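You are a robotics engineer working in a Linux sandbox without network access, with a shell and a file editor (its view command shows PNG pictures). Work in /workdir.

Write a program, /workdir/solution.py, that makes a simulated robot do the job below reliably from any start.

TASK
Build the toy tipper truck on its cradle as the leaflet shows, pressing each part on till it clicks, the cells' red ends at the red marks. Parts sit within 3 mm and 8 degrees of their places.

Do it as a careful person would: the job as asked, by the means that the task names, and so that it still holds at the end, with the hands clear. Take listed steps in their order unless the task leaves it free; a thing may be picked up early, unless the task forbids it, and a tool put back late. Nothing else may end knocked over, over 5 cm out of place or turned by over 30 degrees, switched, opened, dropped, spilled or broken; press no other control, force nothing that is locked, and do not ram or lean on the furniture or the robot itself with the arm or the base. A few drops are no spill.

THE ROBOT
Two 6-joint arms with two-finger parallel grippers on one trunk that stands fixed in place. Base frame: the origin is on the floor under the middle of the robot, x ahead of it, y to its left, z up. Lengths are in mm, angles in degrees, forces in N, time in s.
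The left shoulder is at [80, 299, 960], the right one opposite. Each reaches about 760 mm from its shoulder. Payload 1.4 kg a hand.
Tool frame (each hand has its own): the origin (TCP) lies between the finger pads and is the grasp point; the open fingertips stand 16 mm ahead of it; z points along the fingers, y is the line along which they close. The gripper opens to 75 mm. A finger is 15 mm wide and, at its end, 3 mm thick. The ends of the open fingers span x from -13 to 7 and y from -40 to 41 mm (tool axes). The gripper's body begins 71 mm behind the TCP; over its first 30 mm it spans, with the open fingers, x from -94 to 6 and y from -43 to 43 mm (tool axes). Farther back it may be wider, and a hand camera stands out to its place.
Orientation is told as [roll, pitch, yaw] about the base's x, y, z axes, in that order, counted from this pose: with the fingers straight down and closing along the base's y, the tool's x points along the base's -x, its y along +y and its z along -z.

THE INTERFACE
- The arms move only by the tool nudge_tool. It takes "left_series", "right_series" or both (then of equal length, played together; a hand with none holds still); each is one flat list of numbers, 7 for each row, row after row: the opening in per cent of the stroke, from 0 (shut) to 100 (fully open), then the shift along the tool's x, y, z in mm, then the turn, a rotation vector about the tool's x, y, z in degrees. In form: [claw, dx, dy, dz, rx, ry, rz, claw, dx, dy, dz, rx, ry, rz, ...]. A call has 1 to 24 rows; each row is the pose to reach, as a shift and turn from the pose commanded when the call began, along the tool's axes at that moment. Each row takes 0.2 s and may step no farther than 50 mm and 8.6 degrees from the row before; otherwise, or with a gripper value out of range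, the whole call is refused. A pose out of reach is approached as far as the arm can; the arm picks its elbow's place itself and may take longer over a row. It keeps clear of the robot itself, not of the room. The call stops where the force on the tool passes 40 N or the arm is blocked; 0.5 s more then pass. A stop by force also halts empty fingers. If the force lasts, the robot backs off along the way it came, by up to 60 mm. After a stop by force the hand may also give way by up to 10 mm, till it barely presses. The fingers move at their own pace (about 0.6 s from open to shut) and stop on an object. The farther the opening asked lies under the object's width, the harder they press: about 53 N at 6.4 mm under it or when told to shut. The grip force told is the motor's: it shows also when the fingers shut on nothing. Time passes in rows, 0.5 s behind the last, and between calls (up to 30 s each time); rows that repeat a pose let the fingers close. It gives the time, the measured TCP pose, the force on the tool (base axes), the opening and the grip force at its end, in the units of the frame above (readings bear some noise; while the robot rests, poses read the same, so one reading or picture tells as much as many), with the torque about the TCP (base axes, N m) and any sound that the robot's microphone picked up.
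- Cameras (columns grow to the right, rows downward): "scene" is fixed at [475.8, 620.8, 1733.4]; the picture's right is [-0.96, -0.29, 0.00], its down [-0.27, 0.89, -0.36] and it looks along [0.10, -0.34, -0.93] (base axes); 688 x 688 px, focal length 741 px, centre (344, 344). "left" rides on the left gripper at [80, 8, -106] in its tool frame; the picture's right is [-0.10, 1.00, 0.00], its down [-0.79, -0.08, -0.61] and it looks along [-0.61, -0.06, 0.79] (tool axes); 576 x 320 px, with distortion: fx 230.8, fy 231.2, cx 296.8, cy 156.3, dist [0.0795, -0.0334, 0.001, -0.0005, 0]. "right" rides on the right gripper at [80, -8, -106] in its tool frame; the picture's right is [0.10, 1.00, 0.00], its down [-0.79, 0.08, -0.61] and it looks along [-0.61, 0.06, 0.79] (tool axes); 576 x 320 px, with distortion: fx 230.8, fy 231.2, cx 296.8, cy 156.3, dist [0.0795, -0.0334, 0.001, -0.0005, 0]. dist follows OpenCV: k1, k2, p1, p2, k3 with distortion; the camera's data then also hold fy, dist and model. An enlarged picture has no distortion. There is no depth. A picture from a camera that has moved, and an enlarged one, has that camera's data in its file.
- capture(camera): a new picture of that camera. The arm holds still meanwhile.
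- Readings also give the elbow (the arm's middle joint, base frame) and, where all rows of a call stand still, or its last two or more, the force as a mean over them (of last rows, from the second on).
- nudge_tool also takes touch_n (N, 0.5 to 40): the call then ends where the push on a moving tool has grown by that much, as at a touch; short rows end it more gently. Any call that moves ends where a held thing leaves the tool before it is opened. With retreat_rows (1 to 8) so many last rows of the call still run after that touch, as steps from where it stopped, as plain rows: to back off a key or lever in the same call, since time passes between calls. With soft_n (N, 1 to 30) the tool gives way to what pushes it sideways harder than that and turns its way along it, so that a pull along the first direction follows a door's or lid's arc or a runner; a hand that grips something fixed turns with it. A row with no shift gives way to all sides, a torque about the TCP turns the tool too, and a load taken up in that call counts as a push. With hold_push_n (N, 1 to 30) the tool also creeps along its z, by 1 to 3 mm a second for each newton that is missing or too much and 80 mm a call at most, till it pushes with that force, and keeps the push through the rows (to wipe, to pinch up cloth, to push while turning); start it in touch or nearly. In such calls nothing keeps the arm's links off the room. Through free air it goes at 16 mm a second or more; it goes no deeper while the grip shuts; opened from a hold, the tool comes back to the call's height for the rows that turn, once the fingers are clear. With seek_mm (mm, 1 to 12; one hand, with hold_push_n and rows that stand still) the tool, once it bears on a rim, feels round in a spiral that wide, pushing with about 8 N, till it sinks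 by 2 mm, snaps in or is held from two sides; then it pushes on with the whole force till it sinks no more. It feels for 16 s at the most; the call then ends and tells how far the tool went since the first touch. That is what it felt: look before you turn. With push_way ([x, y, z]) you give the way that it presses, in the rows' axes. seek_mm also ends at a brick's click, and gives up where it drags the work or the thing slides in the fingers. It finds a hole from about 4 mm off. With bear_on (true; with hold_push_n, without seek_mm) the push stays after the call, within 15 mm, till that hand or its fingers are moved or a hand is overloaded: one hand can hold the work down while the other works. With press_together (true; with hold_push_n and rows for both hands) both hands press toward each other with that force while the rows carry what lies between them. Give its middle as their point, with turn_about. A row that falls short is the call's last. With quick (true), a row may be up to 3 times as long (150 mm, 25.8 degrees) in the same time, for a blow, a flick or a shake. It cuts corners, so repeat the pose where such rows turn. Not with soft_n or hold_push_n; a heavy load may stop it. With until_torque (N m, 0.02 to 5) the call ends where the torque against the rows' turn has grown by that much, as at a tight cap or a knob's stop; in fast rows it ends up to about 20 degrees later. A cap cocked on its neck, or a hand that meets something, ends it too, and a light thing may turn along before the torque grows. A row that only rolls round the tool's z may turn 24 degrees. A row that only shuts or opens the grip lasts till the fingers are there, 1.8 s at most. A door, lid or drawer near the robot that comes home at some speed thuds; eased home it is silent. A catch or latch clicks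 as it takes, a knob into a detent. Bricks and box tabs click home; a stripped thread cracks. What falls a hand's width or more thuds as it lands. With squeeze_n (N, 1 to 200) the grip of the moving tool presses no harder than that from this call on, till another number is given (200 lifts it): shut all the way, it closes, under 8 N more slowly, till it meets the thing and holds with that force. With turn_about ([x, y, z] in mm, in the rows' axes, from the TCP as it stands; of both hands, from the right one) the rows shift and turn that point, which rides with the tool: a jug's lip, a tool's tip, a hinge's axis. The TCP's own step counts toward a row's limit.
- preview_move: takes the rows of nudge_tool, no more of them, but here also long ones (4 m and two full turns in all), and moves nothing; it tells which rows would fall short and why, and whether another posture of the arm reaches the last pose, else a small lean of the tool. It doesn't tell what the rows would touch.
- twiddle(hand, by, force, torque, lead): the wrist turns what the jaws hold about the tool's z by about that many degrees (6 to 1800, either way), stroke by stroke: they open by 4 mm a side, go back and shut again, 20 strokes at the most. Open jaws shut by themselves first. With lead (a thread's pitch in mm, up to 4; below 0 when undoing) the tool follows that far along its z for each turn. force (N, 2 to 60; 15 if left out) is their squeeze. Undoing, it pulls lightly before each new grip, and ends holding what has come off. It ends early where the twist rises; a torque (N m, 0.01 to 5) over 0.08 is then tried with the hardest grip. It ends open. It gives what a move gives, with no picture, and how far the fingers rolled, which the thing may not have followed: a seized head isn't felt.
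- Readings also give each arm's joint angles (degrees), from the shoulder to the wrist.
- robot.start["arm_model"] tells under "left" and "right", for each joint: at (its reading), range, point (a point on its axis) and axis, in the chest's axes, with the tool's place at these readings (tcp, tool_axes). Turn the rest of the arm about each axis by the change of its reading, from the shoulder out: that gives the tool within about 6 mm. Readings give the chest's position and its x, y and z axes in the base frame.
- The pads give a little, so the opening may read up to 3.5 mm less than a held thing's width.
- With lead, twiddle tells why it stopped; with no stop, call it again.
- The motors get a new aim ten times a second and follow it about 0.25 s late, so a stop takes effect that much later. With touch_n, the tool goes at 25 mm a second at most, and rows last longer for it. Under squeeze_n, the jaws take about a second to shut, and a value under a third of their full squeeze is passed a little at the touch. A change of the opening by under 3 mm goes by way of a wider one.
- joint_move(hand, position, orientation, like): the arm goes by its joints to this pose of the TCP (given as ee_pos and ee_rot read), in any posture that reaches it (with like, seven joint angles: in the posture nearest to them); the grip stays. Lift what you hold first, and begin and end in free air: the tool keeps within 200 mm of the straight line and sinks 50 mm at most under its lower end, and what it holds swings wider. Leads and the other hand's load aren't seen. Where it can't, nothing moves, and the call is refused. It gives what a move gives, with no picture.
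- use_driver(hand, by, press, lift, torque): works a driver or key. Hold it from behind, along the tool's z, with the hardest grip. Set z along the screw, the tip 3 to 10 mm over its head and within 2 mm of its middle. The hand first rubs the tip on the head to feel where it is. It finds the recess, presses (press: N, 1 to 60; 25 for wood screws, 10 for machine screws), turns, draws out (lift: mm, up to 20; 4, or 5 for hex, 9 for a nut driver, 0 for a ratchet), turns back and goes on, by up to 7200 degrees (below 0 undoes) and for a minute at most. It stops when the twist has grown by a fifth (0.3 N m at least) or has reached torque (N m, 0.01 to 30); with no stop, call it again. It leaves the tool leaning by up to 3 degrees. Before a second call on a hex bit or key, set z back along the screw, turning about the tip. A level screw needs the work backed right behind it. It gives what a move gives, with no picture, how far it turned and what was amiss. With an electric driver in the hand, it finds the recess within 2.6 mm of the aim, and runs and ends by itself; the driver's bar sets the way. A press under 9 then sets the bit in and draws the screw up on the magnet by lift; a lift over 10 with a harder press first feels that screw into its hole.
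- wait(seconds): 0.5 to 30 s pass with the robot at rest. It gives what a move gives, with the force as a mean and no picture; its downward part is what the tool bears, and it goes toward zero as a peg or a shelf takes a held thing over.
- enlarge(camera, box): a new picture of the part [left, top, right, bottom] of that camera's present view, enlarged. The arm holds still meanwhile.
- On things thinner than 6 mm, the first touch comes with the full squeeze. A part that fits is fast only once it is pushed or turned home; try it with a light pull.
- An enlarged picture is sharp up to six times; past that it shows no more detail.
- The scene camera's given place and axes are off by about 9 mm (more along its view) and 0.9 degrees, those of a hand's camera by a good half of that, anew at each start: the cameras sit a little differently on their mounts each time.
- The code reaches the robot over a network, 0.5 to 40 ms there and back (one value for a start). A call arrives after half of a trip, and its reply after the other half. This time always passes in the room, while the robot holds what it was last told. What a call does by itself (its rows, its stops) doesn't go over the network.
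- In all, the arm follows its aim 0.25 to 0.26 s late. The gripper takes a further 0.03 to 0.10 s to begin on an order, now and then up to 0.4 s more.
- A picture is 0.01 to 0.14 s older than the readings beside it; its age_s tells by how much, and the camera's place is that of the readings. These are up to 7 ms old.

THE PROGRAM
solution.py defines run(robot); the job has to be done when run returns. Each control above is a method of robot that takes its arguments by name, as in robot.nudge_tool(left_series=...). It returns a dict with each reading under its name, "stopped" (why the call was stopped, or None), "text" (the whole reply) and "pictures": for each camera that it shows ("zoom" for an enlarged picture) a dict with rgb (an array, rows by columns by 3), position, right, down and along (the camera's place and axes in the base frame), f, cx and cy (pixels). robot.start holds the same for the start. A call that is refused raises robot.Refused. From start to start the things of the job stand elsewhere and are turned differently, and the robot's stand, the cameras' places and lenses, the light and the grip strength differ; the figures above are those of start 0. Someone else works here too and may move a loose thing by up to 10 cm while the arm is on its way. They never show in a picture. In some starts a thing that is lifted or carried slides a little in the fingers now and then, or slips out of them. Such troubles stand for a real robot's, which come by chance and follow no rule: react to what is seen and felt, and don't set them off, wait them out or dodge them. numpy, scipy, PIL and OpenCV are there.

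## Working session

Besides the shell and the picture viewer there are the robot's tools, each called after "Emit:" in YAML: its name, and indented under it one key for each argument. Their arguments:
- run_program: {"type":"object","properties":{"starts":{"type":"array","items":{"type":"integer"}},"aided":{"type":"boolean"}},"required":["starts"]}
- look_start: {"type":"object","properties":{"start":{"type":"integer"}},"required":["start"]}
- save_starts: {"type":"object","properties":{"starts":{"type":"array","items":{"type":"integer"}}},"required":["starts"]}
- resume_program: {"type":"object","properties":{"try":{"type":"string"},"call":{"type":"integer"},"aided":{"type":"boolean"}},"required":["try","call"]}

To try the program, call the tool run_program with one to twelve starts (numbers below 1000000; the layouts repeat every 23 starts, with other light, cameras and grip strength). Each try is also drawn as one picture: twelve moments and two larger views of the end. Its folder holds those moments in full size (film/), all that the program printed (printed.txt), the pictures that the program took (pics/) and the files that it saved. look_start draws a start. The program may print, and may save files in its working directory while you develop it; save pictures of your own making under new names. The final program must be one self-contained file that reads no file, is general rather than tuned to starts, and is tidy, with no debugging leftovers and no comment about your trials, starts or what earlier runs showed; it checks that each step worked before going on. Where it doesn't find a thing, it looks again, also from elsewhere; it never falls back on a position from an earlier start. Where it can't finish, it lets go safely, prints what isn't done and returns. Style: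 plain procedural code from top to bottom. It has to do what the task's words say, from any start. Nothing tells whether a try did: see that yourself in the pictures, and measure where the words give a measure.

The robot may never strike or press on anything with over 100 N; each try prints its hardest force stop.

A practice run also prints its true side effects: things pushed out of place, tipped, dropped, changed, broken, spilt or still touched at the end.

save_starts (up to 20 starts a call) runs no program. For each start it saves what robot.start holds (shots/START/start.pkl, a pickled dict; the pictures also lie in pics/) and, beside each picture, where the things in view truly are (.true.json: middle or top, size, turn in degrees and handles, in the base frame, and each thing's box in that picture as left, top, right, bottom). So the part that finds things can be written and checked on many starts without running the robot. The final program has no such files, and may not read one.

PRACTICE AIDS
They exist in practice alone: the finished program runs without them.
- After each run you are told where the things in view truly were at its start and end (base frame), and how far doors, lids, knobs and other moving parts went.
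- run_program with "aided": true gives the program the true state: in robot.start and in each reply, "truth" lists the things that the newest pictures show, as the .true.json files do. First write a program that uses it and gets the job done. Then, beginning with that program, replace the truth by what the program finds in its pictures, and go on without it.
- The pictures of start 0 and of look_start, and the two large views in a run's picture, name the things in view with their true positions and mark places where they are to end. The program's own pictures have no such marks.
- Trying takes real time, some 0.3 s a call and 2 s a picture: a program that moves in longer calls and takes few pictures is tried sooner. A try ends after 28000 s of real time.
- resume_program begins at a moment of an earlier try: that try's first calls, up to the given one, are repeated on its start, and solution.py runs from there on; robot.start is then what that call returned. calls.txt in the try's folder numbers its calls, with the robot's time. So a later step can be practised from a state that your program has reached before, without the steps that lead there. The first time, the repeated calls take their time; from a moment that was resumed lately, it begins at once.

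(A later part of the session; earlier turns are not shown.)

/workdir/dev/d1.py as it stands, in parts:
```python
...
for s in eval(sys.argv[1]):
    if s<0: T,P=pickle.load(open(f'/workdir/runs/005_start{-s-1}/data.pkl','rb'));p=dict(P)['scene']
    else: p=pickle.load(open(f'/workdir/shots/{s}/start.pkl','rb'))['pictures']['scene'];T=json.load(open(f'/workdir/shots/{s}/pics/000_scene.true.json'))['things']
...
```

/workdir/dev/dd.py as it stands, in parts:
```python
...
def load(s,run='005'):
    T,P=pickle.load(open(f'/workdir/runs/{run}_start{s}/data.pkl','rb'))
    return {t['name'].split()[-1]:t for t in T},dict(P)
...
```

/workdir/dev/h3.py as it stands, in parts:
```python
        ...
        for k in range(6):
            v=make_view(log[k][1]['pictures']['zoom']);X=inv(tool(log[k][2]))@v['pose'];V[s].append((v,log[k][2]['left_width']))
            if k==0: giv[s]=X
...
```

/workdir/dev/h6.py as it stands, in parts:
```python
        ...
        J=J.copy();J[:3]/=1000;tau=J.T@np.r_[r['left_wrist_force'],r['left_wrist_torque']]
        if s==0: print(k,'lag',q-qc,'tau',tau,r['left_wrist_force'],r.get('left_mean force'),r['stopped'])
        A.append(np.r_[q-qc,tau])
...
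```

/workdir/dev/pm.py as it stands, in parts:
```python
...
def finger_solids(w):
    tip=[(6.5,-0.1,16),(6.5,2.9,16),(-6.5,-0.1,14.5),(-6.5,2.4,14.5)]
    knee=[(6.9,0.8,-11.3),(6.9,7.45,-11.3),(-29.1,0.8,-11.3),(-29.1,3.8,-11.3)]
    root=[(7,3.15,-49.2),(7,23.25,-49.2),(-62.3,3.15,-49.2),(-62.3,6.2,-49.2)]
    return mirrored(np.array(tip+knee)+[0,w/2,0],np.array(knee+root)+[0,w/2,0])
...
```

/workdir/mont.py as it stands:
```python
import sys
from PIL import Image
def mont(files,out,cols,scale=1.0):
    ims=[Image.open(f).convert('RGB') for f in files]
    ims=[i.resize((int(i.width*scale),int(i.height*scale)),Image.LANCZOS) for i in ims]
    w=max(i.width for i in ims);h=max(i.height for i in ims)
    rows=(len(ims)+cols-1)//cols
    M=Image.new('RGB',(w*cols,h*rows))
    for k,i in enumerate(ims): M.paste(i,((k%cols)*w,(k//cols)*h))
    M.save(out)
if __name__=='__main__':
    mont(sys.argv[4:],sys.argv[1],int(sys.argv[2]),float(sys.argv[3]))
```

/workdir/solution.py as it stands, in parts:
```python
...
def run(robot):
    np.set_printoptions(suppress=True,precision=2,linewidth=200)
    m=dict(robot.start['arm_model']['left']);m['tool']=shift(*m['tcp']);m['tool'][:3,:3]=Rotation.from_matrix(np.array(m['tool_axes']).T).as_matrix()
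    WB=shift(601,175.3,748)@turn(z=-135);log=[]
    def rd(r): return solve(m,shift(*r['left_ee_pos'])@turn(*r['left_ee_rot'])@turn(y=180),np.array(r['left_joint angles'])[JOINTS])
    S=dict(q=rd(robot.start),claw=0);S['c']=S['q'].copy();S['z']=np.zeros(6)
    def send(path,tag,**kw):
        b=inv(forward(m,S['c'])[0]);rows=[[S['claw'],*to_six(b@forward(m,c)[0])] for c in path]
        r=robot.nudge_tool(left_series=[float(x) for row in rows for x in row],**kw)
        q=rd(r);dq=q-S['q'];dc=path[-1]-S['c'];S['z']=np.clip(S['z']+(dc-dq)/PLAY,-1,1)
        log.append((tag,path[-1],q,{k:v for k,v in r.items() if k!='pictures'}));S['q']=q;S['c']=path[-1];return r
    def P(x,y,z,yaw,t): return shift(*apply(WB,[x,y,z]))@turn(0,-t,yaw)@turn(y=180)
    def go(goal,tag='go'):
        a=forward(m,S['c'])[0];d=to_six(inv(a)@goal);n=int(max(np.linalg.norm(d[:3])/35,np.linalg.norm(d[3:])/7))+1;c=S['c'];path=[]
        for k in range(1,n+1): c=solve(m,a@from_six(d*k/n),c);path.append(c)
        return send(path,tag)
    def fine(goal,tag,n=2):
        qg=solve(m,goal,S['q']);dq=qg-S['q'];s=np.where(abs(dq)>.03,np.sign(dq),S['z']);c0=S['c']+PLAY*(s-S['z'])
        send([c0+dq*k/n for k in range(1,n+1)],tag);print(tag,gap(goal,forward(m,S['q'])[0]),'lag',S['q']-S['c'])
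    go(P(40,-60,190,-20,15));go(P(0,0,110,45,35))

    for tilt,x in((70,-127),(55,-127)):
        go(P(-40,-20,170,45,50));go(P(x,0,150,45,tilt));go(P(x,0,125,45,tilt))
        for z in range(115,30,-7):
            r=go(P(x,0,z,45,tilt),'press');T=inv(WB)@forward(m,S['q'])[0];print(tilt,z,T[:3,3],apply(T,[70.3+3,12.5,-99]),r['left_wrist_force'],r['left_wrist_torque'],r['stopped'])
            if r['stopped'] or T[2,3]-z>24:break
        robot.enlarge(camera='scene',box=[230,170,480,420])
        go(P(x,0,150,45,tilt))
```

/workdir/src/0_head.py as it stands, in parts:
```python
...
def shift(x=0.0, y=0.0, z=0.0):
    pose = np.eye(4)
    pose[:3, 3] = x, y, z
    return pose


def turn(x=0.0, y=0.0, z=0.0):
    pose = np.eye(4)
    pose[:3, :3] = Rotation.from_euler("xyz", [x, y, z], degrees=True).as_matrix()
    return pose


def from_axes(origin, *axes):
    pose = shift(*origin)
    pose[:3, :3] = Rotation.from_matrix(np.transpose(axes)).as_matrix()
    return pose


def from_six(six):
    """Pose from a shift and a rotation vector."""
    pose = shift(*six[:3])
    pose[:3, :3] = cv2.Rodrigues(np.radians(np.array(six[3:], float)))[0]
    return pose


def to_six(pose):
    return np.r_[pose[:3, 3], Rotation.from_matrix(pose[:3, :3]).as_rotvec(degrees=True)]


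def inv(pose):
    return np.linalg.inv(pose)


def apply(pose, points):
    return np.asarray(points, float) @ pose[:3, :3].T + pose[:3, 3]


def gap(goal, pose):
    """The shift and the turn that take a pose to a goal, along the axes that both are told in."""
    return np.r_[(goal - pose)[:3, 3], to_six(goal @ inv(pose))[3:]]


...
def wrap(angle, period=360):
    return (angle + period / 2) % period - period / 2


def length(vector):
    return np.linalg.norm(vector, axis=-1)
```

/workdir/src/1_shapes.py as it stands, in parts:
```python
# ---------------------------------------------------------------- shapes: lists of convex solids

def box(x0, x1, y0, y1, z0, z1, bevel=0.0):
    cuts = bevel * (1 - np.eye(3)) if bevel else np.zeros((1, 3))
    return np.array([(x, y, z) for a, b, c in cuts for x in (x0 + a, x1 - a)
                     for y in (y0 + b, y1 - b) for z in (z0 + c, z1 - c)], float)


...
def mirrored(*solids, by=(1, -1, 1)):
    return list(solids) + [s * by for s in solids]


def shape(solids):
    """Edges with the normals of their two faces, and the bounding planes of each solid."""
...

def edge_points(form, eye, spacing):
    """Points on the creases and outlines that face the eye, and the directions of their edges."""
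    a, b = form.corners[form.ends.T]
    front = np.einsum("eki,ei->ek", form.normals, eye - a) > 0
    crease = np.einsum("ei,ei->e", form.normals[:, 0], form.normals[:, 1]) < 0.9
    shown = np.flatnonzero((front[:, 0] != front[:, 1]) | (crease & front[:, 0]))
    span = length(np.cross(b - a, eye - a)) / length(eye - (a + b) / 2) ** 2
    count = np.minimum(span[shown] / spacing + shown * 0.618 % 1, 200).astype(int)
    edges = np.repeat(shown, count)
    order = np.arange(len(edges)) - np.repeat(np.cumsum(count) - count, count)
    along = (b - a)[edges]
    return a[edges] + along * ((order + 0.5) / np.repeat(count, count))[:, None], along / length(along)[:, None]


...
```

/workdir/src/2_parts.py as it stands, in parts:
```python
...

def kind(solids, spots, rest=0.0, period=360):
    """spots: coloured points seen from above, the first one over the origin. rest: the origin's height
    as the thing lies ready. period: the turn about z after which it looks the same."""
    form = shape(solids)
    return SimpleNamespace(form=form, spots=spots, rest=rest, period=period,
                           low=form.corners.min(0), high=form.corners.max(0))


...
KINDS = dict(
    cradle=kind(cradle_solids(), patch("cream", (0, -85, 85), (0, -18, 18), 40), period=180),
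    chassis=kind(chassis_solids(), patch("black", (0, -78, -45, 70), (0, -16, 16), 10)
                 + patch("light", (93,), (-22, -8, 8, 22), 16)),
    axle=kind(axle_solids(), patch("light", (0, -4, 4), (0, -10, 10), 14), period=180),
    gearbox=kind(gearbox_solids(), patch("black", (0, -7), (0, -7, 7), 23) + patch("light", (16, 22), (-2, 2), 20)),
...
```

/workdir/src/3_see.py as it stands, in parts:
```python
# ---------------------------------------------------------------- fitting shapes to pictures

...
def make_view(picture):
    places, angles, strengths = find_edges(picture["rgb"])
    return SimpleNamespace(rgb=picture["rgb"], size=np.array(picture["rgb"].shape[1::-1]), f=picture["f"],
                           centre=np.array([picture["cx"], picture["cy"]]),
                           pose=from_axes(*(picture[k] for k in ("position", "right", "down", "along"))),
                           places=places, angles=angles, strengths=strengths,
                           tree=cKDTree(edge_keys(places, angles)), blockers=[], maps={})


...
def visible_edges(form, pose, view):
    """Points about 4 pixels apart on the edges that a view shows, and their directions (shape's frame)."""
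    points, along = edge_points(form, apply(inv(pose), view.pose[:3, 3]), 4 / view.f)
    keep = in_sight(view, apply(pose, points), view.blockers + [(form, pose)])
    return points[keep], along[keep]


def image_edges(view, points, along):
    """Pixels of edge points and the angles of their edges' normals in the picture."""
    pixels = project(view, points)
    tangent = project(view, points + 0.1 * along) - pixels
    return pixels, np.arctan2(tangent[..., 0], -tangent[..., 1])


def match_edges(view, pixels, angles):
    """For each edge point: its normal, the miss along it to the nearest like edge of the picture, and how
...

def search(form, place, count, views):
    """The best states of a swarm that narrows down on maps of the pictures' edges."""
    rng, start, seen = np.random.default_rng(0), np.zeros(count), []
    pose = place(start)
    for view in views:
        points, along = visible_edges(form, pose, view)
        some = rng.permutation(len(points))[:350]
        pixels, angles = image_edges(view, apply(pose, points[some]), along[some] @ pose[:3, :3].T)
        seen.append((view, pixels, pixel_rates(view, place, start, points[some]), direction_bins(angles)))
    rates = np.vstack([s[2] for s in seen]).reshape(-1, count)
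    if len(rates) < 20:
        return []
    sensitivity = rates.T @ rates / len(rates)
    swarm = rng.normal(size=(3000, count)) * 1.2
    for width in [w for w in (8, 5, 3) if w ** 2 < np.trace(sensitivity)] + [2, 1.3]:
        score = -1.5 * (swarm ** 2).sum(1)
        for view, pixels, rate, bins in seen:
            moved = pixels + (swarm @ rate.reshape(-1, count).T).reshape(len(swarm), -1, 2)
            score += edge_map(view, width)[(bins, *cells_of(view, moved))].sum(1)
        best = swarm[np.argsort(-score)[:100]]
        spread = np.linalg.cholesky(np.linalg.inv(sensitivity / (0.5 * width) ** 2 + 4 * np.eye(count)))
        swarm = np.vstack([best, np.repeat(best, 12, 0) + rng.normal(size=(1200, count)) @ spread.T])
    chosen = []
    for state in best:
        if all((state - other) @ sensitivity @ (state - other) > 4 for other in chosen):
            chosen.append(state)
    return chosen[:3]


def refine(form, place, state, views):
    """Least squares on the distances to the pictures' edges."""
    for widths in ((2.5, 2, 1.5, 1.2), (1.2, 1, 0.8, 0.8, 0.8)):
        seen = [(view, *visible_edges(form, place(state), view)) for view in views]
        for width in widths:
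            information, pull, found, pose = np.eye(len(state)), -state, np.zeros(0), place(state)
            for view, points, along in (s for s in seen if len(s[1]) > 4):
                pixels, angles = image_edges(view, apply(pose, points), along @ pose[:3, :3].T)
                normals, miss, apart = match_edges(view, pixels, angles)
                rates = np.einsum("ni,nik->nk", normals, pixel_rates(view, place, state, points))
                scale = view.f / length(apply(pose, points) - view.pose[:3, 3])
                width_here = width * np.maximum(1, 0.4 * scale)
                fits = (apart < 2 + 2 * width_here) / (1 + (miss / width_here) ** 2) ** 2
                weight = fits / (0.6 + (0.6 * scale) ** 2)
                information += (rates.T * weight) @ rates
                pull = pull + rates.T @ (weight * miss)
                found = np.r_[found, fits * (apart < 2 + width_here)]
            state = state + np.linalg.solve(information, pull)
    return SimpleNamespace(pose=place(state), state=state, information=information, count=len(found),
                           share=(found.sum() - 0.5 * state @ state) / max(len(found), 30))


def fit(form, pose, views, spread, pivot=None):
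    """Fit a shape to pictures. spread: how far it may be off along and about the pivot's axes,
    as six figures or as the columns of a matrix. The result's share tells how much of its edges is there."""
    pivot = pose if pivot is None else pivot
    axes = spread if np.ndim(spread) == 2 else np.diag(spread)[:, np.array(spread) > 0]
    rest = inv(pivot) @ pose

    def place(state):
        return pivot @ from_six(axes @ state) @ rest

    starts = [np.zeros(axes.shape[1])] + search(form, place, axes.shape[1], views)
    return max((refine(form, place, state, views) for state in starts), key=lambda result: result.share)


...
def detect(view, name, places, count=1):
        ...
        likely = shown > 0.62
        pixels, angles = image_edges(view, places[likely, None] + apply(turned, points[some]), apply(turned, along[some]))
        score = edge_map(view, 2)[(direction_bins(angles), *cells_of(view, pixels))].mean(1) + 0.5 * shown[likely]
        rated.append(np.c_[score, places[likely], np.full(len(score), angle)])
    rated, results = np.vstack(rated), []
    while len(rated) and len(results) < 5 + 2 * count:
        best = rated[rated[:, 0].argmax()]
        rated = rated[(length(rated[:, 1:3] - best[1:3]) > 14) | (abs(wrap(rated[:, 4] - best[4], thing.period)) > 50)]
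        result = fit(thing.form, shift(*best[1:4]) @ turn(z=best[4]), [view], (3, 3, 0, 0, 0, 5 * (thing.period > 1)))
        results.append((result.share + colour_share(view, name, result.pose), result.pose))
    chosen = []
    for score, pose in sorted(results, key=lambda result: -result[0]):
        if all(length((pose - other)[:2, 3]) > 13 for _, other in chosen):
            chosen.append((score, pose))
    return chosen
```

```bash
cd /workdir; python3 - <<'E'
import re
s=open('src/0_head.py').read()
s=s.replace('''    return np.r_[pose[:3, 3], Rotation.from_matrix(pose[:3, :3]).as_rotvec(degrees=True)]''','''    return np.concatenate([pose[..., :3, 3], Rotation.from_matrix(pose[..., :3, :3]).as_rotvec(degrees=True)], -1)''')
s=s.replace('''    return np.asarray(points, float) @ pose[:3, :3].T + pose[:3, 3]''','''    places = pose[:3, 3] if pose.ndim == 2 else pose[:, None, :3, 3]
    return np.asarray(points, float) @ np.swapaxes(pose[..., :3, :3], -1, -2) + places''')
s=s.replace('''    return np.r_[(goal - pose)[:3, 3], to_six(goal @ inv(pose))[3:]]''','''    return np.concatenate([(goal - pose)[..., :3, 3], to_six(goal @ inv(pose))[..., 3:]], -1)''')
open('src/0_head.py','w').write(s)
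s=open('src/1_shapes.py').read()
s=s.replace('''def edge_points(''','''def skin(solids, spacing):
    """Points about that far apart on the surfaces of solids."""
    points = []
    for solid in solids:
        for corners in solid[ConvexHull(solid).simplices]:
            steps = int(1.5 * length(corners - np.roll(corners, 1, 0)).max() / spacing) + 1
            a, b = np.triu_indices(steps + 1)
            points.append(np.c_[a, b - a, steps - b] @ corners / steps)
    points = np.vstack(list(solids) + points)
    return points[np.unique((points // spacing).astype(int), axis=0, return_index=True)[1]]


def distance(points, form, most):
    """How far points lie outside a shape (below 0: inside), told up to a greatest distance."""
    result = np.full(points.shape[:-1], float(most))
    near = ((points > form.corners.min(0) - most) & (points < form.corners.max(0) + most)).all(-1)
    points, least = points[near], result[near]
    for solid, planes in zip(form.solids, form.planes):
        outside = length(np.maximum(solid.min(0) - points, points - solid.max(0)).clip(0))
        some = np.flatnonzero(outside <= least.clip(0))
        apart = (points[some] @ planes[:, :3].T + planes[:, 3]).max(1)
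        least[some] = np.minimum(least[some], np.where(apart > 0, np.maximum(apart, outside[some]), apart))
    result[near] = least
    return result


def edge_points(''')
s=s.replace('''# ---------------------------------------------------------------- shapes''','''# ---------------------------------------------------------------- shapes''')
open('src/1_shapes.py','w').write(s)
s=open('src/2_parts.py').read()
s=s.replace('''    return SimpleNamespace(form=form, spots=spots, rest=rest, period=period,
''','''    return SimpleNamespace(form=form, skin=skin(solids, 5), spots=spots, rest=rest, period=period,
''')
s=s.replace('''def kind(''','''def finger_solids(width):
    tip = [(6.5, -0.1, 16), (6.5, 2.9, 16), (-6.5, -0.1, 14.5), (-6.5, 2.4, 14.5)]
    knee = [(6.9, 0.8, -11.3), (6.9, 7.45, -11.3), (-29.1, 0.8, -11.3), (-29.1, 3.8, -11.3)]
    root = [(7, 3.15, -49.2), (7, 23.25, -49.2), (-62.3, 3.15, -49.2), (-62.3, 6.2, -49.2)]
    return mirrored(*(np.array(ring) + [0, width / 2, 0] for ring in (tip + knee, knee + root)))


def carriage_solids(width):
    return mirrored(box(-65, 7.5, width / 2 + 2, width / 2 + 27, -70, -49))


def kind(''')
open('src/2_parts.py','w').write(s)
s=open('src/3_see.py').read()
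# each view carries the form that is fitted to it
s=s.replace("def search(form, place, count, views):","def search(place, count, sights):").replace("    for view in views:\n        points, along = visible_edges(form, pose, view)","    for form, view in sights:\n        points, along = visible_edges(form, pose, view)")
s=s.replace("def refine(form, place, state, views):","def refine(place, state, sights):").replace("for view in views]\n        for width in widths","for form, view in sights]\n        for width in widths")
s=s.replace('''def fit(form, pose, views, spread, pivot=None):
    """Fit a shape to pictures. spread''','''def fit(sights, pose, spread, pivot=None):
    """Fit one pose to pairs of a shape and a view. spread''').replace("search(form, place, axes.shape[1], views)","search(place, axes.shape[1], sights)").replace("refine(form, place, state, views) for","refine(place, state, sights) for")
s=s.replace("fit(thing.form, shift(*best[1:4]) @ turn(z=best[4]), [view], (3","fit([(thing.form, view)], shift(*best[1:4]) @ turn(z=best[4]), (3")
open('src/3_see.py','w').write(s)
E
cat > src/4_arm.py <<'E'
# ---------------------------------------------------------------- the arm

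JOINTS = [0, 1, 3, 4, 5, 6]
STIFFNESS = np.array([80, 80, 80, 10, 10, 10])  # N m for each radian
SLIDING = np.array([0.2, 0.95, 0.7, 0.55, 0.33, 0.3])  # how far friction holds a moving joint behind its command
STICKING = np.array([0.3, 1.2, 1.25, 0.9, 0.5, 0.45])  # and a resting one
STROKE = 75


def make_arm(start, side):
    model, chest = start["arm_model"][side], np.array(start["chest position"])
    points, axes = np.array(model["point"])[JOINTS] + chest, np.array(model["axis"])[JOINTS]
    axes /= length(axes)[:, None]
    twists = np.zeros((6, 4, 4))
    twists[:, :3, :3], twists[:, :3, 3] = np.cross(np.eye(3), axes[:, None]), np.cross(points, axes)
    return SimpleNamespace(points=points, axes=axes, twists=twists, at=np.array(model["at"])[JOINTS],
                           limits=np.array(model["range"])[JOINTS].T,
                           tool=from_axes(model["tcp"] + chest, *model["tool_axes"]))


def forward(arm, joints):
    """Tool poses in the base frame for joint angles, and how the tool shifts and turns with each joint."""
    angles = np.radians(joints - arm.at)[..., None, None]
    links = np.eye(4) + np.sin(angles) * arm.twists + (1 - np.cos(angles)) * (arm.twists @ arm.twists)
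    for k in range(1, 6):
        links[..., k, :, :] = links[..., k - 1, :, :] @ links[..., k, :, :]
    poses = links[..., 5, :, :] @ arm.tool
    axes, points = ((links[..., :3, :3] @ v[..., None])[..., 0] for v in (arm.axes, arm.points))
    levers = poses[..., None, :3, 3] - points - links[..., :3, 3]
    return poses, np.swapaxes(np.concatenate([np.radians(np.cross(axes, levers)), axes], -1), -1, -2)


def solve(arm, goals, joints):
    """Joint angles for tool poses in the base frame, and how far they keep from the joints' ends."""
    weights = np.array([1, 1, 1, 3, 3, 3])
    joints = np.broadcast_to(joints, goals.shape[:-2] + (6,))
    for _ in range(22):
        poses, rates = forward(arm, joints)
        miss, rates = gap(goals, poses) * weights, rates * weights[:, None]
        if length(miss).max() < 0.01:
            break
        across = np.swapaxes(rates, -1, -2)
        step = np.linalg.solve(across @ rates + 0.02 * np.eye(6), across @ miss[..., None])[..., 0]
        joints = joints + step * np.minimum(1, 30 / abs(step).max(-1, keepdims=True).clip(1e-9))
        joints[..., 2], joints[..., 5] = joints[..., 2].clip(18), wrap(joints[..., 5])
    room = np.minimum(joints - arm.limits[0] - [0, 0, 20, 0, 8, 0], arm.limits[1] - [0, 0, 0, 0, 8, 0] - joints)
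    return joints, np.where(length(miss) < 0.1, room.min(-1), -99)


def tool_pose(job, joints=None, errors=None):
    """Where the tool truly is. errors: of the six joint readings, of the base's pose and of the tool's."""
    errors = job.errors if errors is None else errors
    read = forward(job.arm, (job.joints if joints is None else joints) + errors[:6])[0]
    return from_six(errors[6:12]) @ job.base @ read @ from_six(errors[12:])


def reach(job, goals, near=None):
    """The joint readings at which the tool truly has these poses, and the room left in the joints."""
    goals = inv(from_six(job.errors[6:12]) @ job.base) @ goals @ inv(from_six(job.errors[12:]))
    if near is None:
        near = np.tile([0.0, 40, 70, 40, 90, 0], goals.shape[:-2] + (1,))
        outward = goals[..., :3, 3] - 150 * goals[..., :3, 2] - job.arm.points[0]
        near[..., 0] = -np.degrees(np.arctan2(outward[..., 1], outward[..., 0]))
    joints, room = solve(job.arm, goals, near)
    return joints - job.errors[:6], room


def take_readings(job, reply):
    read = shift(*reply["left_ee_pos"]) @ turn(*reply["left_ee_rot"]) @ turn(y=180)
    joints = np.array(reply["left_joint angles"])[JOINTS]
    job.joints = solve(job.arm, read, joints)[0] if abs(joints[2] - 14) > 8 else joints
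    job.width, job.reply = reply["left_width"], reply
    job.force = job.base[:3, :3] @ reply.get("left_mean force", reply["left_wrist_force"])


def send(job, commands, **options):
    """Play joint commands as rows, with more rows put in where the steps are long."""
    rows = []
    for last, command in zip([job.command] + list(commands), commands):
        step = to_six(inv(forward(job.arm, last)[0]) @ forward(job.arm, command)[0])
        count = int(max(length(step[:3]) / 35, length(step[3:]) / 6.5, abs(command - last).max() / 6)) + 1
        rows += list(np.linspace(last, command, count + 1)[1:].clip(job.arm.limits[0] + 1, job.arm.limits[1] - 1))
    job.heard = ""
    for first in range(0, len(rows), 20):
        part = np.array(rows[first:first + 20])
        steps = to_six(inv(forward(job.arm, job.command)[0]) @ forward(job.arm, part)[0])
        series = np.c_[np.full(len(part), np.clip(100 * job.opening / STROKE, 0, 100)), steps]
        take_readings(job, job.robot.nudge_tool(left_series=series.ravel().tolist(), **options))
        job.heard += job.reply["text"]
        job.command = job.joints if job.reply["stopped"] else part[-1]
        if job.reply["stopped"]:
            return False
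    return True


def leads(job, path):
    """How far the commands must run ahead of a path for the joints to follow it in spite of friction."""
    lead, result = (job.command - job.joints).clip(-STICKING, STICKING), []
    turned = job.joints
    for joints in path:
        moving = abs(joints - turned) > 0.04
        lead = np.where(moving, np.sign(joints - turned) * SLIDING, lead)
        turned = np.where(moving, joints, turned)
        result.append(lead)
    return np.array(result)


def follow(job, path, **options):
    return send(job, path + leads(job, path), **options)


def line(job, start, goal, near, step):
    """Joint angles along the straight way from one tool pose to another."""
    way = to_six(inv(start) @ goal)
    count = int(max(length(way[:3]), 4 * length(way[3:])) / step) + 1
    return reach(job, np.array([start @ from_six(way * (k + 1) / count) for k in range(count)]), near)


def glide(job, goal, step=12, **options):
    path, room = line(job, tool_pose(job), goal, job.joints, step)
    return room.min() > -8 and follow(job, path, **options)


def jaws(job, opening, **options):
    job.opening = opening
    return send(job, [job.command], **options)


def push_lead(job, joints, force):
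    """How far the commands must run ahead of the soft joints for the tool to push with a force."""
    rates = np.degrees(forward(job.arm, joints)[1][:3]) / 1000
    return np.degrees(rates.T @ job.base[:3, :3].T @ force / STIFFNESS)


E
cat > src/5_look.py <<'E'
# ---------------------------------------------------------------- looking with the hand's camera

BODY = box(-94, 8, -65, 65, -120, -60)


def joined(things):
    return shape([apply(thing.pose, solid) for thing in things for solid in KINDS[thing.name].form.solids])


def truck(job):
    return [thing for thing in job.things if thing.fitted]


def hand_view(job, points, leave_out=()):
    """An enlarged picture from the hand's camera that takes in these points, and what hides things in it."""
    lens, tool = job.robot.start["pictures"]["left"], tool_pose(job)
    size = np.array(lens["rgb"].shape[1::-1])
    local = apply(inv(tool @ job.eye), points)
    pixels = ([lens["cx"], lens["cy"]] + 1.03 * lens["f"] * local[:, :2] / local[:, 2:].clip(20)).clip(0, size)
    half = size * np.clip(((np.ptp(pixels, axis=0) + 30) / size).max(), 0.3, 1) / 2
    middle = ((pixels.min(0) + pixels.max(0)) / 2).clip(half, size - half)
    frame = np.r_[middle - half, middle + half].round().astype(int).tolist()
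    view = make_view(job.robot.enlarge(camera="left", box=frame)["pictures"]["zoom"])
    view.pose = tool @ job.eye
    if job.held:
        job.held.pose = tool @ job.in_hand
    view.things = [(thing, (KINDS[thing.name].form, thing.pose)) for thing in job.things]
    view.hand = (shape(finger_solids(job.width) + carriage_solids(job.width) + [BODY]), tool)
    return block(view, leave_out)


def block(view, leave_out):
    view.blockers = [view.hand] + [blocker for thing, blocker in view.things if all(thing is not t for t in leave_out)]
    return view


def calibrate_eye(job):
    """Find how the camera sits on the hand from how the fingers show in it."""
    sights = []
    for opening in (STROKE, 45, 22):
        jaws(job, opening)
        view = hand_view(job, apply(tool_pose(job), box(-10, 10, -opening / 2 - 8, opening / 2 + 8, -25, 22)))
        view.pose, view.blockers = job.eye, []
        sights.append((shape(finger_solids(job.width)), view))
    result = fit(sights, np.eye(4), (7, 5, 7, 0.4, 0.4, 0.4))
    if result.share > 0.3:
        job.eye = inv(result.pose) @ job.eye
    return result.share > 0.3


def locate_hand(job, view, least=0.35):
    """Correct the arm's errors by how the cradle and the truck show in a view (a Kalman step)."""
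    tool = tool_pose(job)
    pivot = shift(*tool[:3, 3])
    job.doubt += np.diag(np.r_[np.full(6, 0.1), np.zeros(12)] ** 2)
    rates = np.transpose([gap(tool, tool_pose(job, errors=job.errors + 0.01 * e)) / 0.01 for e in np.eye(18)])
    spread = np.linalg.cholesky(rates @ job.doubt @ rates.T)
    result = fit([(joined(truck(job)), block(view, truck(job)))], np.eye(4), spread, pivot)
    if result.share < least:
        return False
    gain = job.doubt @ rates.T @ inv(spread).T
    job.errors = job.errors + gain @ result.state
    job.doubt -= gain @ (np.eye(6) - inv(result.information)) @ gain.T
    view.pose, view.hand = tool_pose(job) @ job.eye, (view.hand[0], tool_pose(job))
    if job.held:
        job.held.pose[:] = tool_pose(job) @ job.in_hand
    return True


def locate(view, thing, spread):
    """Fit a thing to a view; how much of it shows there."""
    result = fit([(KINDS[thing.name].form, block(view, [thing]))], thing.pose, spread)
    return result


E
cat > build.py <<'E'
import sys,glob
src=''.join(open(f).read() for f in sorted(glob.glob('/workdir/src/*.py')))
if len(sys.argv)>1:
    src+='\n\n'+open('/workdir/dev/wrap.py').read()+'\n'
    for a in sys.argv[1:]: src+=(open(a).read() if a.endswith('.py') else a)+'\n'
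open('/workdir/solution.py','w').write(src.rstrip()+'\n')
compile(src,'s','exec')
E
cat > src/6_plan.py <<'E'
# ---------------------------------------------------------------- keeping clear

FINGER_SKIN = np.vstack([skin(finger_solids(0)[:1], 3), skin(finger_solids(0)[1:2], 7), skin(carriage_solids(0)[:1], 14)])
BODY_SKIN = skin([BODY, box(-80, -10, -35, 35, -200, -120)], 16)
CAMERA_SKIN = skin([box(-13, 13, -13, 13, -27, 0)], 7)
LEAFLET = np.array([0, -0.866, 0.5, 54])  # the plane that the leaflet leans behind


def hand_skin(job, width):
    finger = FINGER_SKIN + [0, width / 2, 0]
    return np.vstack([finger, finger * [1, -1, 1], BODY_SKIN, apply(job.eye, CAMERA_SKIN)])


def clearance(tools, points, things, most=20):
    """For each tool pose, how far points that ride on the tool keep from table, leaflet and things."""
    least = np.full(len(tools), float(most))
    for plane in (np.array([0, 0, 1, 0]), LEAFLET):
        local = plane @ tools
        least = np.minimum(least, (local[:, :3] @ points.T).min(1) + local[:, 3])
    for thing in things:
        form = KINDS[thing.name].form
        middle = (form.corners.min(0) + form.corners.max(0)) / 2
        radius = length(form.corners - middle).max() + most
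        poses = inv(thing.pose) @ tools
        centres = apply(inv(poses), [middle])[:, 0]
        pose, point = np.nonzero((centres ** 2).sum(1)[:, None] - 2 * centres @ points.T + (points ** 2).sum(1) < radius ** 2)
        local = np.einsum("nij,nj->ni", poses[pose, :3, :3], points[point]) + poses[pose, :3, 3]
        np.minimum.at(least, pose, distance(local, form, most))
    return least


def others(job, *things):
    return [thing for thing in job.things if all(thing is not t for t in things)]


def raised(job, joints, height):
    """Joint angles that have the tool higher, and leaning more if they must."""
    for lean in (0, 6, 12, 20, 30):
        tool = tool_pose(job, joints)
        axis = np.cross(tool[:3, 3] - apply(job.base, job.arm.points[0]), [0, 0, 1])
        goal = shift(*tool[:3, 3] + [0, 0, height]) @ from_six(np.r_[0, 0, 0, lean * axis / length(axis)]) @ shift(*-tool[:3, 3]) @ tool
        higher, room = reach(job, goal, joints)
        if room > 1:
            return higher
    return joints - [0, height / 9, 0, 0, 0, 0]


def travel(job, goal):
    """Go to joint angles, by as low a way as keeps the hand and what it holds clear of everything."""
    points = hand_skin(job, job.width)
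    if job.held:
        points = np.vstack([points, apply(job.in_hand, KINDS[job.held.name].skin)])
    heights = (0, 30, 60, 100, 150)
    ups, downs = ([raised(job, joints, h) if h else joints for h in heights] for joints in (job.joints, goal))
    ways = []
    for up, down in sorted(np.ndindex(5, 5), key=sum):
        corners = [job.joints, ups[up], downs[down], goal]
        legs = [np.linspace(a, b, int(length((b - a) * [10, 9, 7, 4, 4, 2]) / 18) + 2)[1:]
                for a, b in zip(corners, corners[1:]) if abs(a - b).max() > 0.01]
        tools = tool_pose(job, np.vstack([job.joints] + legs))
        clear = clearance(tools, points, others(job, job.held))
        wanted = np.minimum(16, np.minimum(*(clear[k] - 3 + 0.2 * length((tools - tools[k])[:, :3, 3]) for k in (0, -1))))
        ways.append(((clear - wanted).min(), legs))
        if ways[-1][0] >= 0:
            break
    return all(follow(job, np.vstack([leg[1:-1:2], leg[-1]])) for leg in max(ways, key=lambda way: way[0])[1])


def hand_pose(anchor, azimuth, tilt, roll=0):
    """The tool pose that has the fingertips' lower corner at the anchor. The fingers lean from straight down
    by tilt toward the azimuth, and that plane is rolled about the azimuth's line."""
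    return shift(*anchor) @ turn(z=azimuth) @ turn(x=roll) @ turn(y=180 - tilt) @ shift(-6.5, 0, -16)


E
cat > dev/wrap.py <<'E'
import pickle,time,os,copy
np.set_printoptions(suppress=True,precision=1,linewidth=220)
WB0=shift(601,175.8,748)@turn(z=-135)
DEV=SimpleNamespace(calls=0,pics=0,job=None,overlays=True,verbose=True,last=None,t0=time.time(),truth=None,log=[])
class Proxy:
    def __init__(s,r): s.r=r;s.start=r.start;s.Refused=r.Refused
    def __getattr__(s,n):
        def f(**k):
            DEV.calls+=1;o=getattr(s.r,n)(**k)
            if 'truth' in o: DEV.truth=o['truth']
            t=[l for l in o['text'].split('\n') if not l.startswith(('left_','right_','clock','chest','left joints','right joints','truth'))]
            if n not in('enlarge','capture') and (t or o['stopped']): print(f'  [{DEV.calls}]',' | '.join(t)[:260])
            return o
        return f
def overlay(view,items,name,gamma=.7):
    im=(255*(view.rgb/255.)**gamma).astype(np.uint8)
    for form,pose in items:
        p,a=visible_edges(form,pose,view)
        if len(p)<5: continue
        px,an=image_edges(view,apply(pose,p),a@pose[:3,:3].T);n,m,ap=match_edges(view,px,an)
        for q,ok in zip(px,(abs(m)<1)&(ap<2.5)):
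            x,y=int(q[0]),int(q[1]);im[y:y+2,x:x+2]=(0,255,0) if ok else (255,0,255)
    cv2.putText(im,name,(4,14),0,.5,(255,255,0),1);cv2.imwrite(name.split()[0]+'.jpg',im[...,::-1])
_fit=fit
def fit(sights,pose,spread,pivot=None):
    import sys
    t=time.time();r=_fit(sights,pose,spread,pivot);who=sys._getframe(1).f_code.co_name
    if who!='detect':
        DEV.pics+=1;d=gap(r.pose@inv(pose)@(pose if pivot is None else pivot),pose if pivot is None else pivot)
        if DEV.verbose: print(f'  o{DEV.pics:03d} {who} share {r.share:.2f} n {r.count} d {d} {time.time()-t:.1f}s')
        if DEV.overlays: overlay(sights[-1][1],[(sights[-1][0],r.pose)],f'o{DEV.pics:03d} {who} {r.share:.2f}')
    return r
def true_pose(t):
    n=t['name'].split()[-1];K=KINDS[n]
    p=shift(*apply(inv(WB0),t['centre']))@turn(z=t['yaw']+135)@shift(*-(K.low+K.high)/2)
    return n,p
def show_truth(job,*names):
    DEV.calls+=1;T=job.robot.r.capture(camera='scene').get('truth',[])
    for t in T:
        n,p=true_pose(t)
        if n in names: print('  TRUE',n,p[:3,3],wrap(t['yaw']+135),'tilt',t['tilt'])
def snap(job,name,pt=None,w=115):
    c=job.robot.start['pictures']['scene'];d=apply(WB0,tool_pose(job)[:3,3] if pt is None else pt)-c['position']
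    x,y=c['cx']+c['f']*(d@c['right'])/(d@c['along']),c['cy']+c['f']*(d@c['down'])/(d@c['along'])
    cv2.imwrite(name+'.jpg',job.robot.enlarge(camera='scene',box=[int(x-w/2),int(y-w/2),int(x+w/2),int(y+w/2)])['pictures']['zoom']['rgb'][...,::-1])
def checkpoint(job,name):
    r=job.robot;job.robot=None;pickle.dump((job,r.start,DEV.calls,DEV.pics),open(f'ck_{name}.pkl','wb'));job.robot=r
    print(f'== CK {name} call {DEV.calls} clock {job.reply["clock"]} real {time.time()-DEV.t0:.0f}')
def restore(robot,path):
    job,start,DEV.calls,DEV.pics=pickle.load(open('/workdir/runs/'+path,'rb'));job.robot=Proxy(robot);job.robot.start=start
    return job
def aided_things(T):
    out=[SimpleNamespace(name='cradle',pose=np.eye(4),fitted=True)]
    for t in T:
        n,p=true_pose(t);p[2,3]=KINDS[n].rest;out.append(SimpleNamespace(name=n,pose=p,fitted=False))
    return out
E
cat > dev/x1.py <<'E'
def begin(robot):
    robot=Proxy(robot);arm=make_arm(robot.start,'left')
    job=SimpleNamespace(robot=robot,arm=arm,base=inv(WB0),errors=np.zeros(18),opening=STROKE,held=None,in_hand=None,things=[],
        doubt=np.diag(np.r_[[1,1.5,1.5,1.5,1.5,1.5],[10,10,10,.3,.3,1],[2,2,2,.5,.5,.5]]**2))
    take_readings(job,robot.start);job.command=job.joints
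    lens=robot.start['pictures']['left'];job.eye=inv(forward(arm,job.joints)[0])@from_axes(*(lens[k] for k in("position","right","down","along")))
    r=robot.start;R=shift(*r['right_ee_pos'])@turn(*r['right_ee_rot'])@turn(y=180);d=to_six(inv(R)@shift(260,-250,1020)@turn(y=180))
    robot.nudge_tool(right_series=[float(x) for k in range(1,8) for x in [100,*d*k/7]])
    follow(job,[solve(arm,shift(150,520,1000)@turn(z=60)@turn(y=180),job.joints)[0]])
    job.things=aided_things(robot.capture(camera='scene')['truth'])
    travel(job,reach(job,hand_pose((20,0,140),90,40))[0]);print('eye',calibrate_eye(job),job.eye[:3,3])
    for p in (hand_pose((0,-10,95),110,25),hand_pose((-30,0,100),180,35),hand_pose((40,-30,90),75,40)):
        q,room=reach(job,p);print(q,room);travel(job,q)
        locate_hand(job,hand_view(job,KINDS['cradle'].form.corners));print(job.errors)
    return job
def part(job,n,k=0): return [t for t in job.things if t.name==n][k]
E
cat > dev/x2.py <<'E'
def run(robot):
    job=begin(robot);checkpoint(job,'cal')
    c=part(job,'chassis');G=hand_pose((50,0,5),180,25)
    jaws(job,68);travel(job,reach(job,shift(z=45)@c.pose@G)[0])
    v=hand_view(job,np.vstack([KINDS['cradle'].form.corners,apply(c.pose,KINDS['chassis'].form.corners)]));locate_hand(job,v)
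    c.pose=locate(v,c,(6,6,1,.4,.4,3)).pose
    glide(job,shift(z=20)@c.pose@G);print(gap(shift(z=20)@c.pose@G,tool_pose(job)))
    glide(job,c.pose@G,5);print(gap(c.pose@G,tool_pose(job)))
    jaws(job,0,squeeze_n=50);print('w',job.width,job.reply['left_grip_force'],gap(c.pose@G,tool_pose(job)))
    job.held=c;job.in_hand=inv(tool_pose(job))@c.pose
    glide(job,shift(z=30)@tool_pose(job));print(job.width,job.force)
    seat=shift(z=40.2)
    travel(job,reach(job,shift(z=25)@seat@inv(job.in_hand))[0])
    v=hand_view(job,np.vstack([KINDS['cradle'].form.corners,apply(shift(z=25)@seat,KINDS['chassis'].form.corners)]))
    c.pose=locate(v,c,(3,1,3,1,3,1)).pose;job.in_hand=inv(tool_pose(job))@c.pose;print('grip',to_six(inv(G)@inv(job.in_hand)))
    locate_hand(job,v);checkpoint(job,'hover')
    g=seat@inv(job.in_hand)
    for z in (18,10,3): glide(job,shift(z=z)@g,4);print(z,gap(shift(z=z)@g,tool_pose(job)),job.force)
    q=reach(job,g,job.joints)[0];L=leads(job,[q])[0]
    for F in (0,4,8,14,20):
        send(job,[q+L+push_lead(job,q,[0,0,-F])]);print(F,gap(g,tool_pose(job)),job.force)
    hand_view(job,KINDS['cradle'].form.corners)
    send(job,[job.joints]);print(gap(g,tool_pose(job)),job.force)
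    jaws(job,job.width+10);glide(job,shift(z=50)@tool_pose(job));job.held=None;c.pose=seat;show_truth(job,'chassis')
    v=hand_view(job,KINDS['cradle'].form.corners);locate_hand(job,v);c.pose=locate(v,c,(2,2,2,1,1,1)).pose;print(to_six(c.pose));c.fitted=True
    checkpoint(job,'chassis')
E
python3 build.py dev/x1.py dev/x2.py && time OMP_NUM_THREADS=1 python3 -c "
exec(open('solution.py').read());print(len(FINGER_SKIN),len(BODY_SKIN),len(CAMERA_SKIN),{k:len(v.skin) for k,v in KINDS.items()})"
```

```text
345 332 68 {'cradle': 2134, 'chassis': 1174, 'axle': 104, 'gearbox': 234, 'cell': 120, 'cover': 432, 'wheel': 272, 'cab': 598, 'bed': 820, 'beacon': 52}
real	0m3.154s
user	0m2.358s
sys	0m0.338s
```

Emit:
run_program:
  starts: [0]
  aided: true

```text
start 0: the program crashed; ended at 61 s after 40 calls; force stops 0; side effects: none; picture: runs/011_start0/film.png
truly, at the start (base frame, mm): truck chassis middle [546.0, 263.0, 765.0], turned -135.0 degrees; drive gearbox middle [512.0, 330.0, 759.0], turned -40.0 degrees; front axle middle [423.0, 254.0, 755.0], turned -51.0 degrees; truck wheel middle [439.0, 73.0, 776.0], turned -135.0 degrees; truck wheel middle [382.0, 17.0, 776.0], turned -135.0 degrees; truck wheel middle [482.0, 30.0, 776.0], turned -135.0 degrees; truck wheel middle [425.0, -26.0, 776.0], turned -135.0 degrees; pen cell middle [365.0, 169.0, 761.0], turned -135.0 degrees; pen cell middle [393.0, 142.0, 761.0], turned -135.0 degrees; battery cover middle [600.0, 417.0, 758.0], turned -133.0 degrees; truck cab middle [681.0, 368.0, 776.0], turned -128.0 degrees; roof beacon middle [770.0, 439.0, 756.0], turned -136.0 degrees; tipper bed middle [786.0, 354.0, 769.0], turned -135.0 degrees
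truly, at the end (base frame, mm): truck chassis middle [598.0, 175.0, 805.0], turned -135.0 degrees; drive gearbox middle [512.0, 330.0, 759.0], turned -40.0 degrees; front axle middle [423.0, 254.0, 755.0], turned -51.0 degrees; truck wheel middle [439.0, 73.0, 776.0], turned -135.0 degrees; truck wheel middle [382.0, 17.0, 776.0], turned -135.0 degrees; truck wheel middle [482.0, 30.0, 776.0], turned -135.0 degrees; truck wheel middle [425.0, -26.0, 776.0], turned -135.0 degrees; pen cell middle [365.0, 169.0, 761.0], turned -135.0 degrees; pen cell middle [393.0, 142.0, 761.0], turned -135.0 degrees; battery cover middle [600.0, 417.0, 758.0], turned -133.0 degrees; truck cab middle [681.0, 368.0, 776.0], turned -128.0 degrees; roof beacon middle [770.0, 439.0, 756.0], turned -136.0 degrees; tipper bed middle [786.0, 354.0, 769.0], turned -135.0 degrees; truck leaflet middle [748.0, 79.0, 881.0], turned -136.0 degrees; toy motor middle [788.0, -67.0, 758.0], turned -151.0 degrees; toy motor middle [721.0, -130.0, 758.0], turned -134.0 degrees
  0.1] 3.0s
eye True [ 73.4  12.4 -99.3]
[ 11.6  54.2  53.6  47.8  84.4 -12.2] 31.571690748111216
  o002 locate_hand share 0.47 n 772 d [ 1.   0.5 -2.4 -0.4 -0.4  0.9] 1.5s
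[ 0.1 -0.2 -0.1 -0.2 -0.1 -0.5 -0.5 -2.1 -0.3  0.   0.  -0.2  0.1  0.  -0.   0.  -0.   0.1]
[ 16.   71.3  21.   69.6 120.3  56.8] -1.1095856686349315
  o003 locate_hand share 0.49 n 387 d [ 0.3 -0.9  2.4  0.1  0.3 -0. ] 1.0s
[-0.   0.6 -0.5 -0.6 -0.3 -0.4 -1.  -3.8  3.3 -0.1  0.1 -0.3  0.8 -1.2 -0.4 -0.1  0.   0.1]
[  8.3  39.6  84.8  28.4  60.  -43.3] 49.68543847016932
  o004 locate_hand share 0.48 n 597 d [-3.5 -1.1 -0.7 -0.3 -0.3  0.2] 0.9s
[-0.1  0.3  0.4 -1.3 -0.6 -1.1  0.9 -3.3  5.3 -0.1  0.1  0.2 -0.1 -1.6  0.3  0.   0.1  0.2]
== CK cal call 17 clock 31.9 real 52
  o005 locate_hand share 0.38 n 326 d [ 0.5  1.  -0.7 -0.6 -0.  -0.2] 0.7s
  o006 locate share 0.37 n 924 d [ 0.6 -0.1 -0.4 -0.1 -0.2  0.1] 0.8s
[ 0.1 -0.2  1.9 -0.   0.   0.1]
[-1.5  1.7  3.2  0.3  0.2 -0.1]
w 53.6 53.1 [-1.2  1.3  3.3  0.1  0.1 -0.1]
53.6 [-0.6 -0.1 -0.9]
  o007 locate share 0.37 n 879 d [ 0.   0.1  0.1 -0.1 -0.  -0.3] 1.1s
grip [ 2.5  1.2  2.6 -0.2  0.1 -0.4]
  o008 locate_hand share 0.40 n 161 d [ 0.7  0.9  1.1  0.2  0.  -0.1] 0.2s
== CK hover call 27 clock 49.1 real 84
18 [-1.4  0.9  4.6  0.2  0.2 -0. ] [-2.2  4.  -1.1]
10 [1.  2.4 4.7 0.5 0.1 0. ] [ 1.9 -2.9  1. ]
3 [ 0.1 -0.3  3.4  0.  -0.1  0.2] [-1.2  2.8  3.3]
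0 [ 0.5 -0.2 -0.2  0.  -0.1  0.1] [-0.8  0.6 -0.7]
4 [-1.4 -0.6  0.3 -0.1 -0.1 -0.1] [-0.3  2.4  1.4]
8 [-0.7  0.4  1.8  0.   0.2 -0.2] [-1.3 -0.4  6.8]
14 [-2.5  0.7  3.1  0.3  0.4 -0.1] [-0.5 -0.9 10.3]
20 [-2.7  1.1  4.2  0.5  0.7 -0.1] [-1.6  1.3 18.2]
[ 0.2 -0.2  0.9  0.   0.1 -0.2] [ 1.4 -2.3  0. ]
  TRUE chassis [-0.3 -1.6 40. ] 0.0 tilt 0
Traceback (most recent call last):
  File "solution.py", line 896, in run
    jaws(job,job.width+10);glide(job,shift(z=50)@tool_pose(job));job.held=None;c.pose=seat;show_truth(job,'chassis')
                                                                                           ~~~~~~~~~~^^^^^^^^^^^^^^^
  File "solution.py", line 838, in show_truth
    n,p=true_pose(t)
        ~~~~~~~~~^^^
  File "solution.py", line 832, in true_pose
    n=t['name'].split()[-1];K=KINDS[n]
                              ~~~~~^^^
KeyError: 'leaflet'
```

```bash
cd /workdir; cat > m.sh <<'E'
#!/bin/bash
# m.sh RUN cols scale files...
r=$1;c=$2;s=$3;shift 3;fs=();for f in "$@"; do fs+=($(ls /workdir/runs/$r/$f*)); done
python3 /workdir/mont.py /workdir/v/a.png $c $s "${fs[@]}"
E
chmod +x m.sh; ./m.sh 011_start0 2 1 o001 o002 o003 o004 o005 o006 o007 o008; head -5 runs/011_start0/printed.txt
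```

```text
  o001 calibrate_eye share 0.58 n 1592 d [ 6.  -4.3 -6.7 -0.3 -0.   0.1] 3.0s
eye True [ 73.4  12.4 -99.3]
[ 11.6  54.2  53.6  47.8  84.4 -12.2] 31.571690748111216
  o002 locate_hand share 0.47 n 772 d [ 1.   0.5 -2.4 -0.4 -0.4  0.9] 1.5s
[ 0.1 -0.2 -0.1 -0.2 -0.1 -0.5 -0.5 -2.1 -0.3  0.   0.  -0.2  0.1  0.  -0.   0.  -0.   0.1]
```

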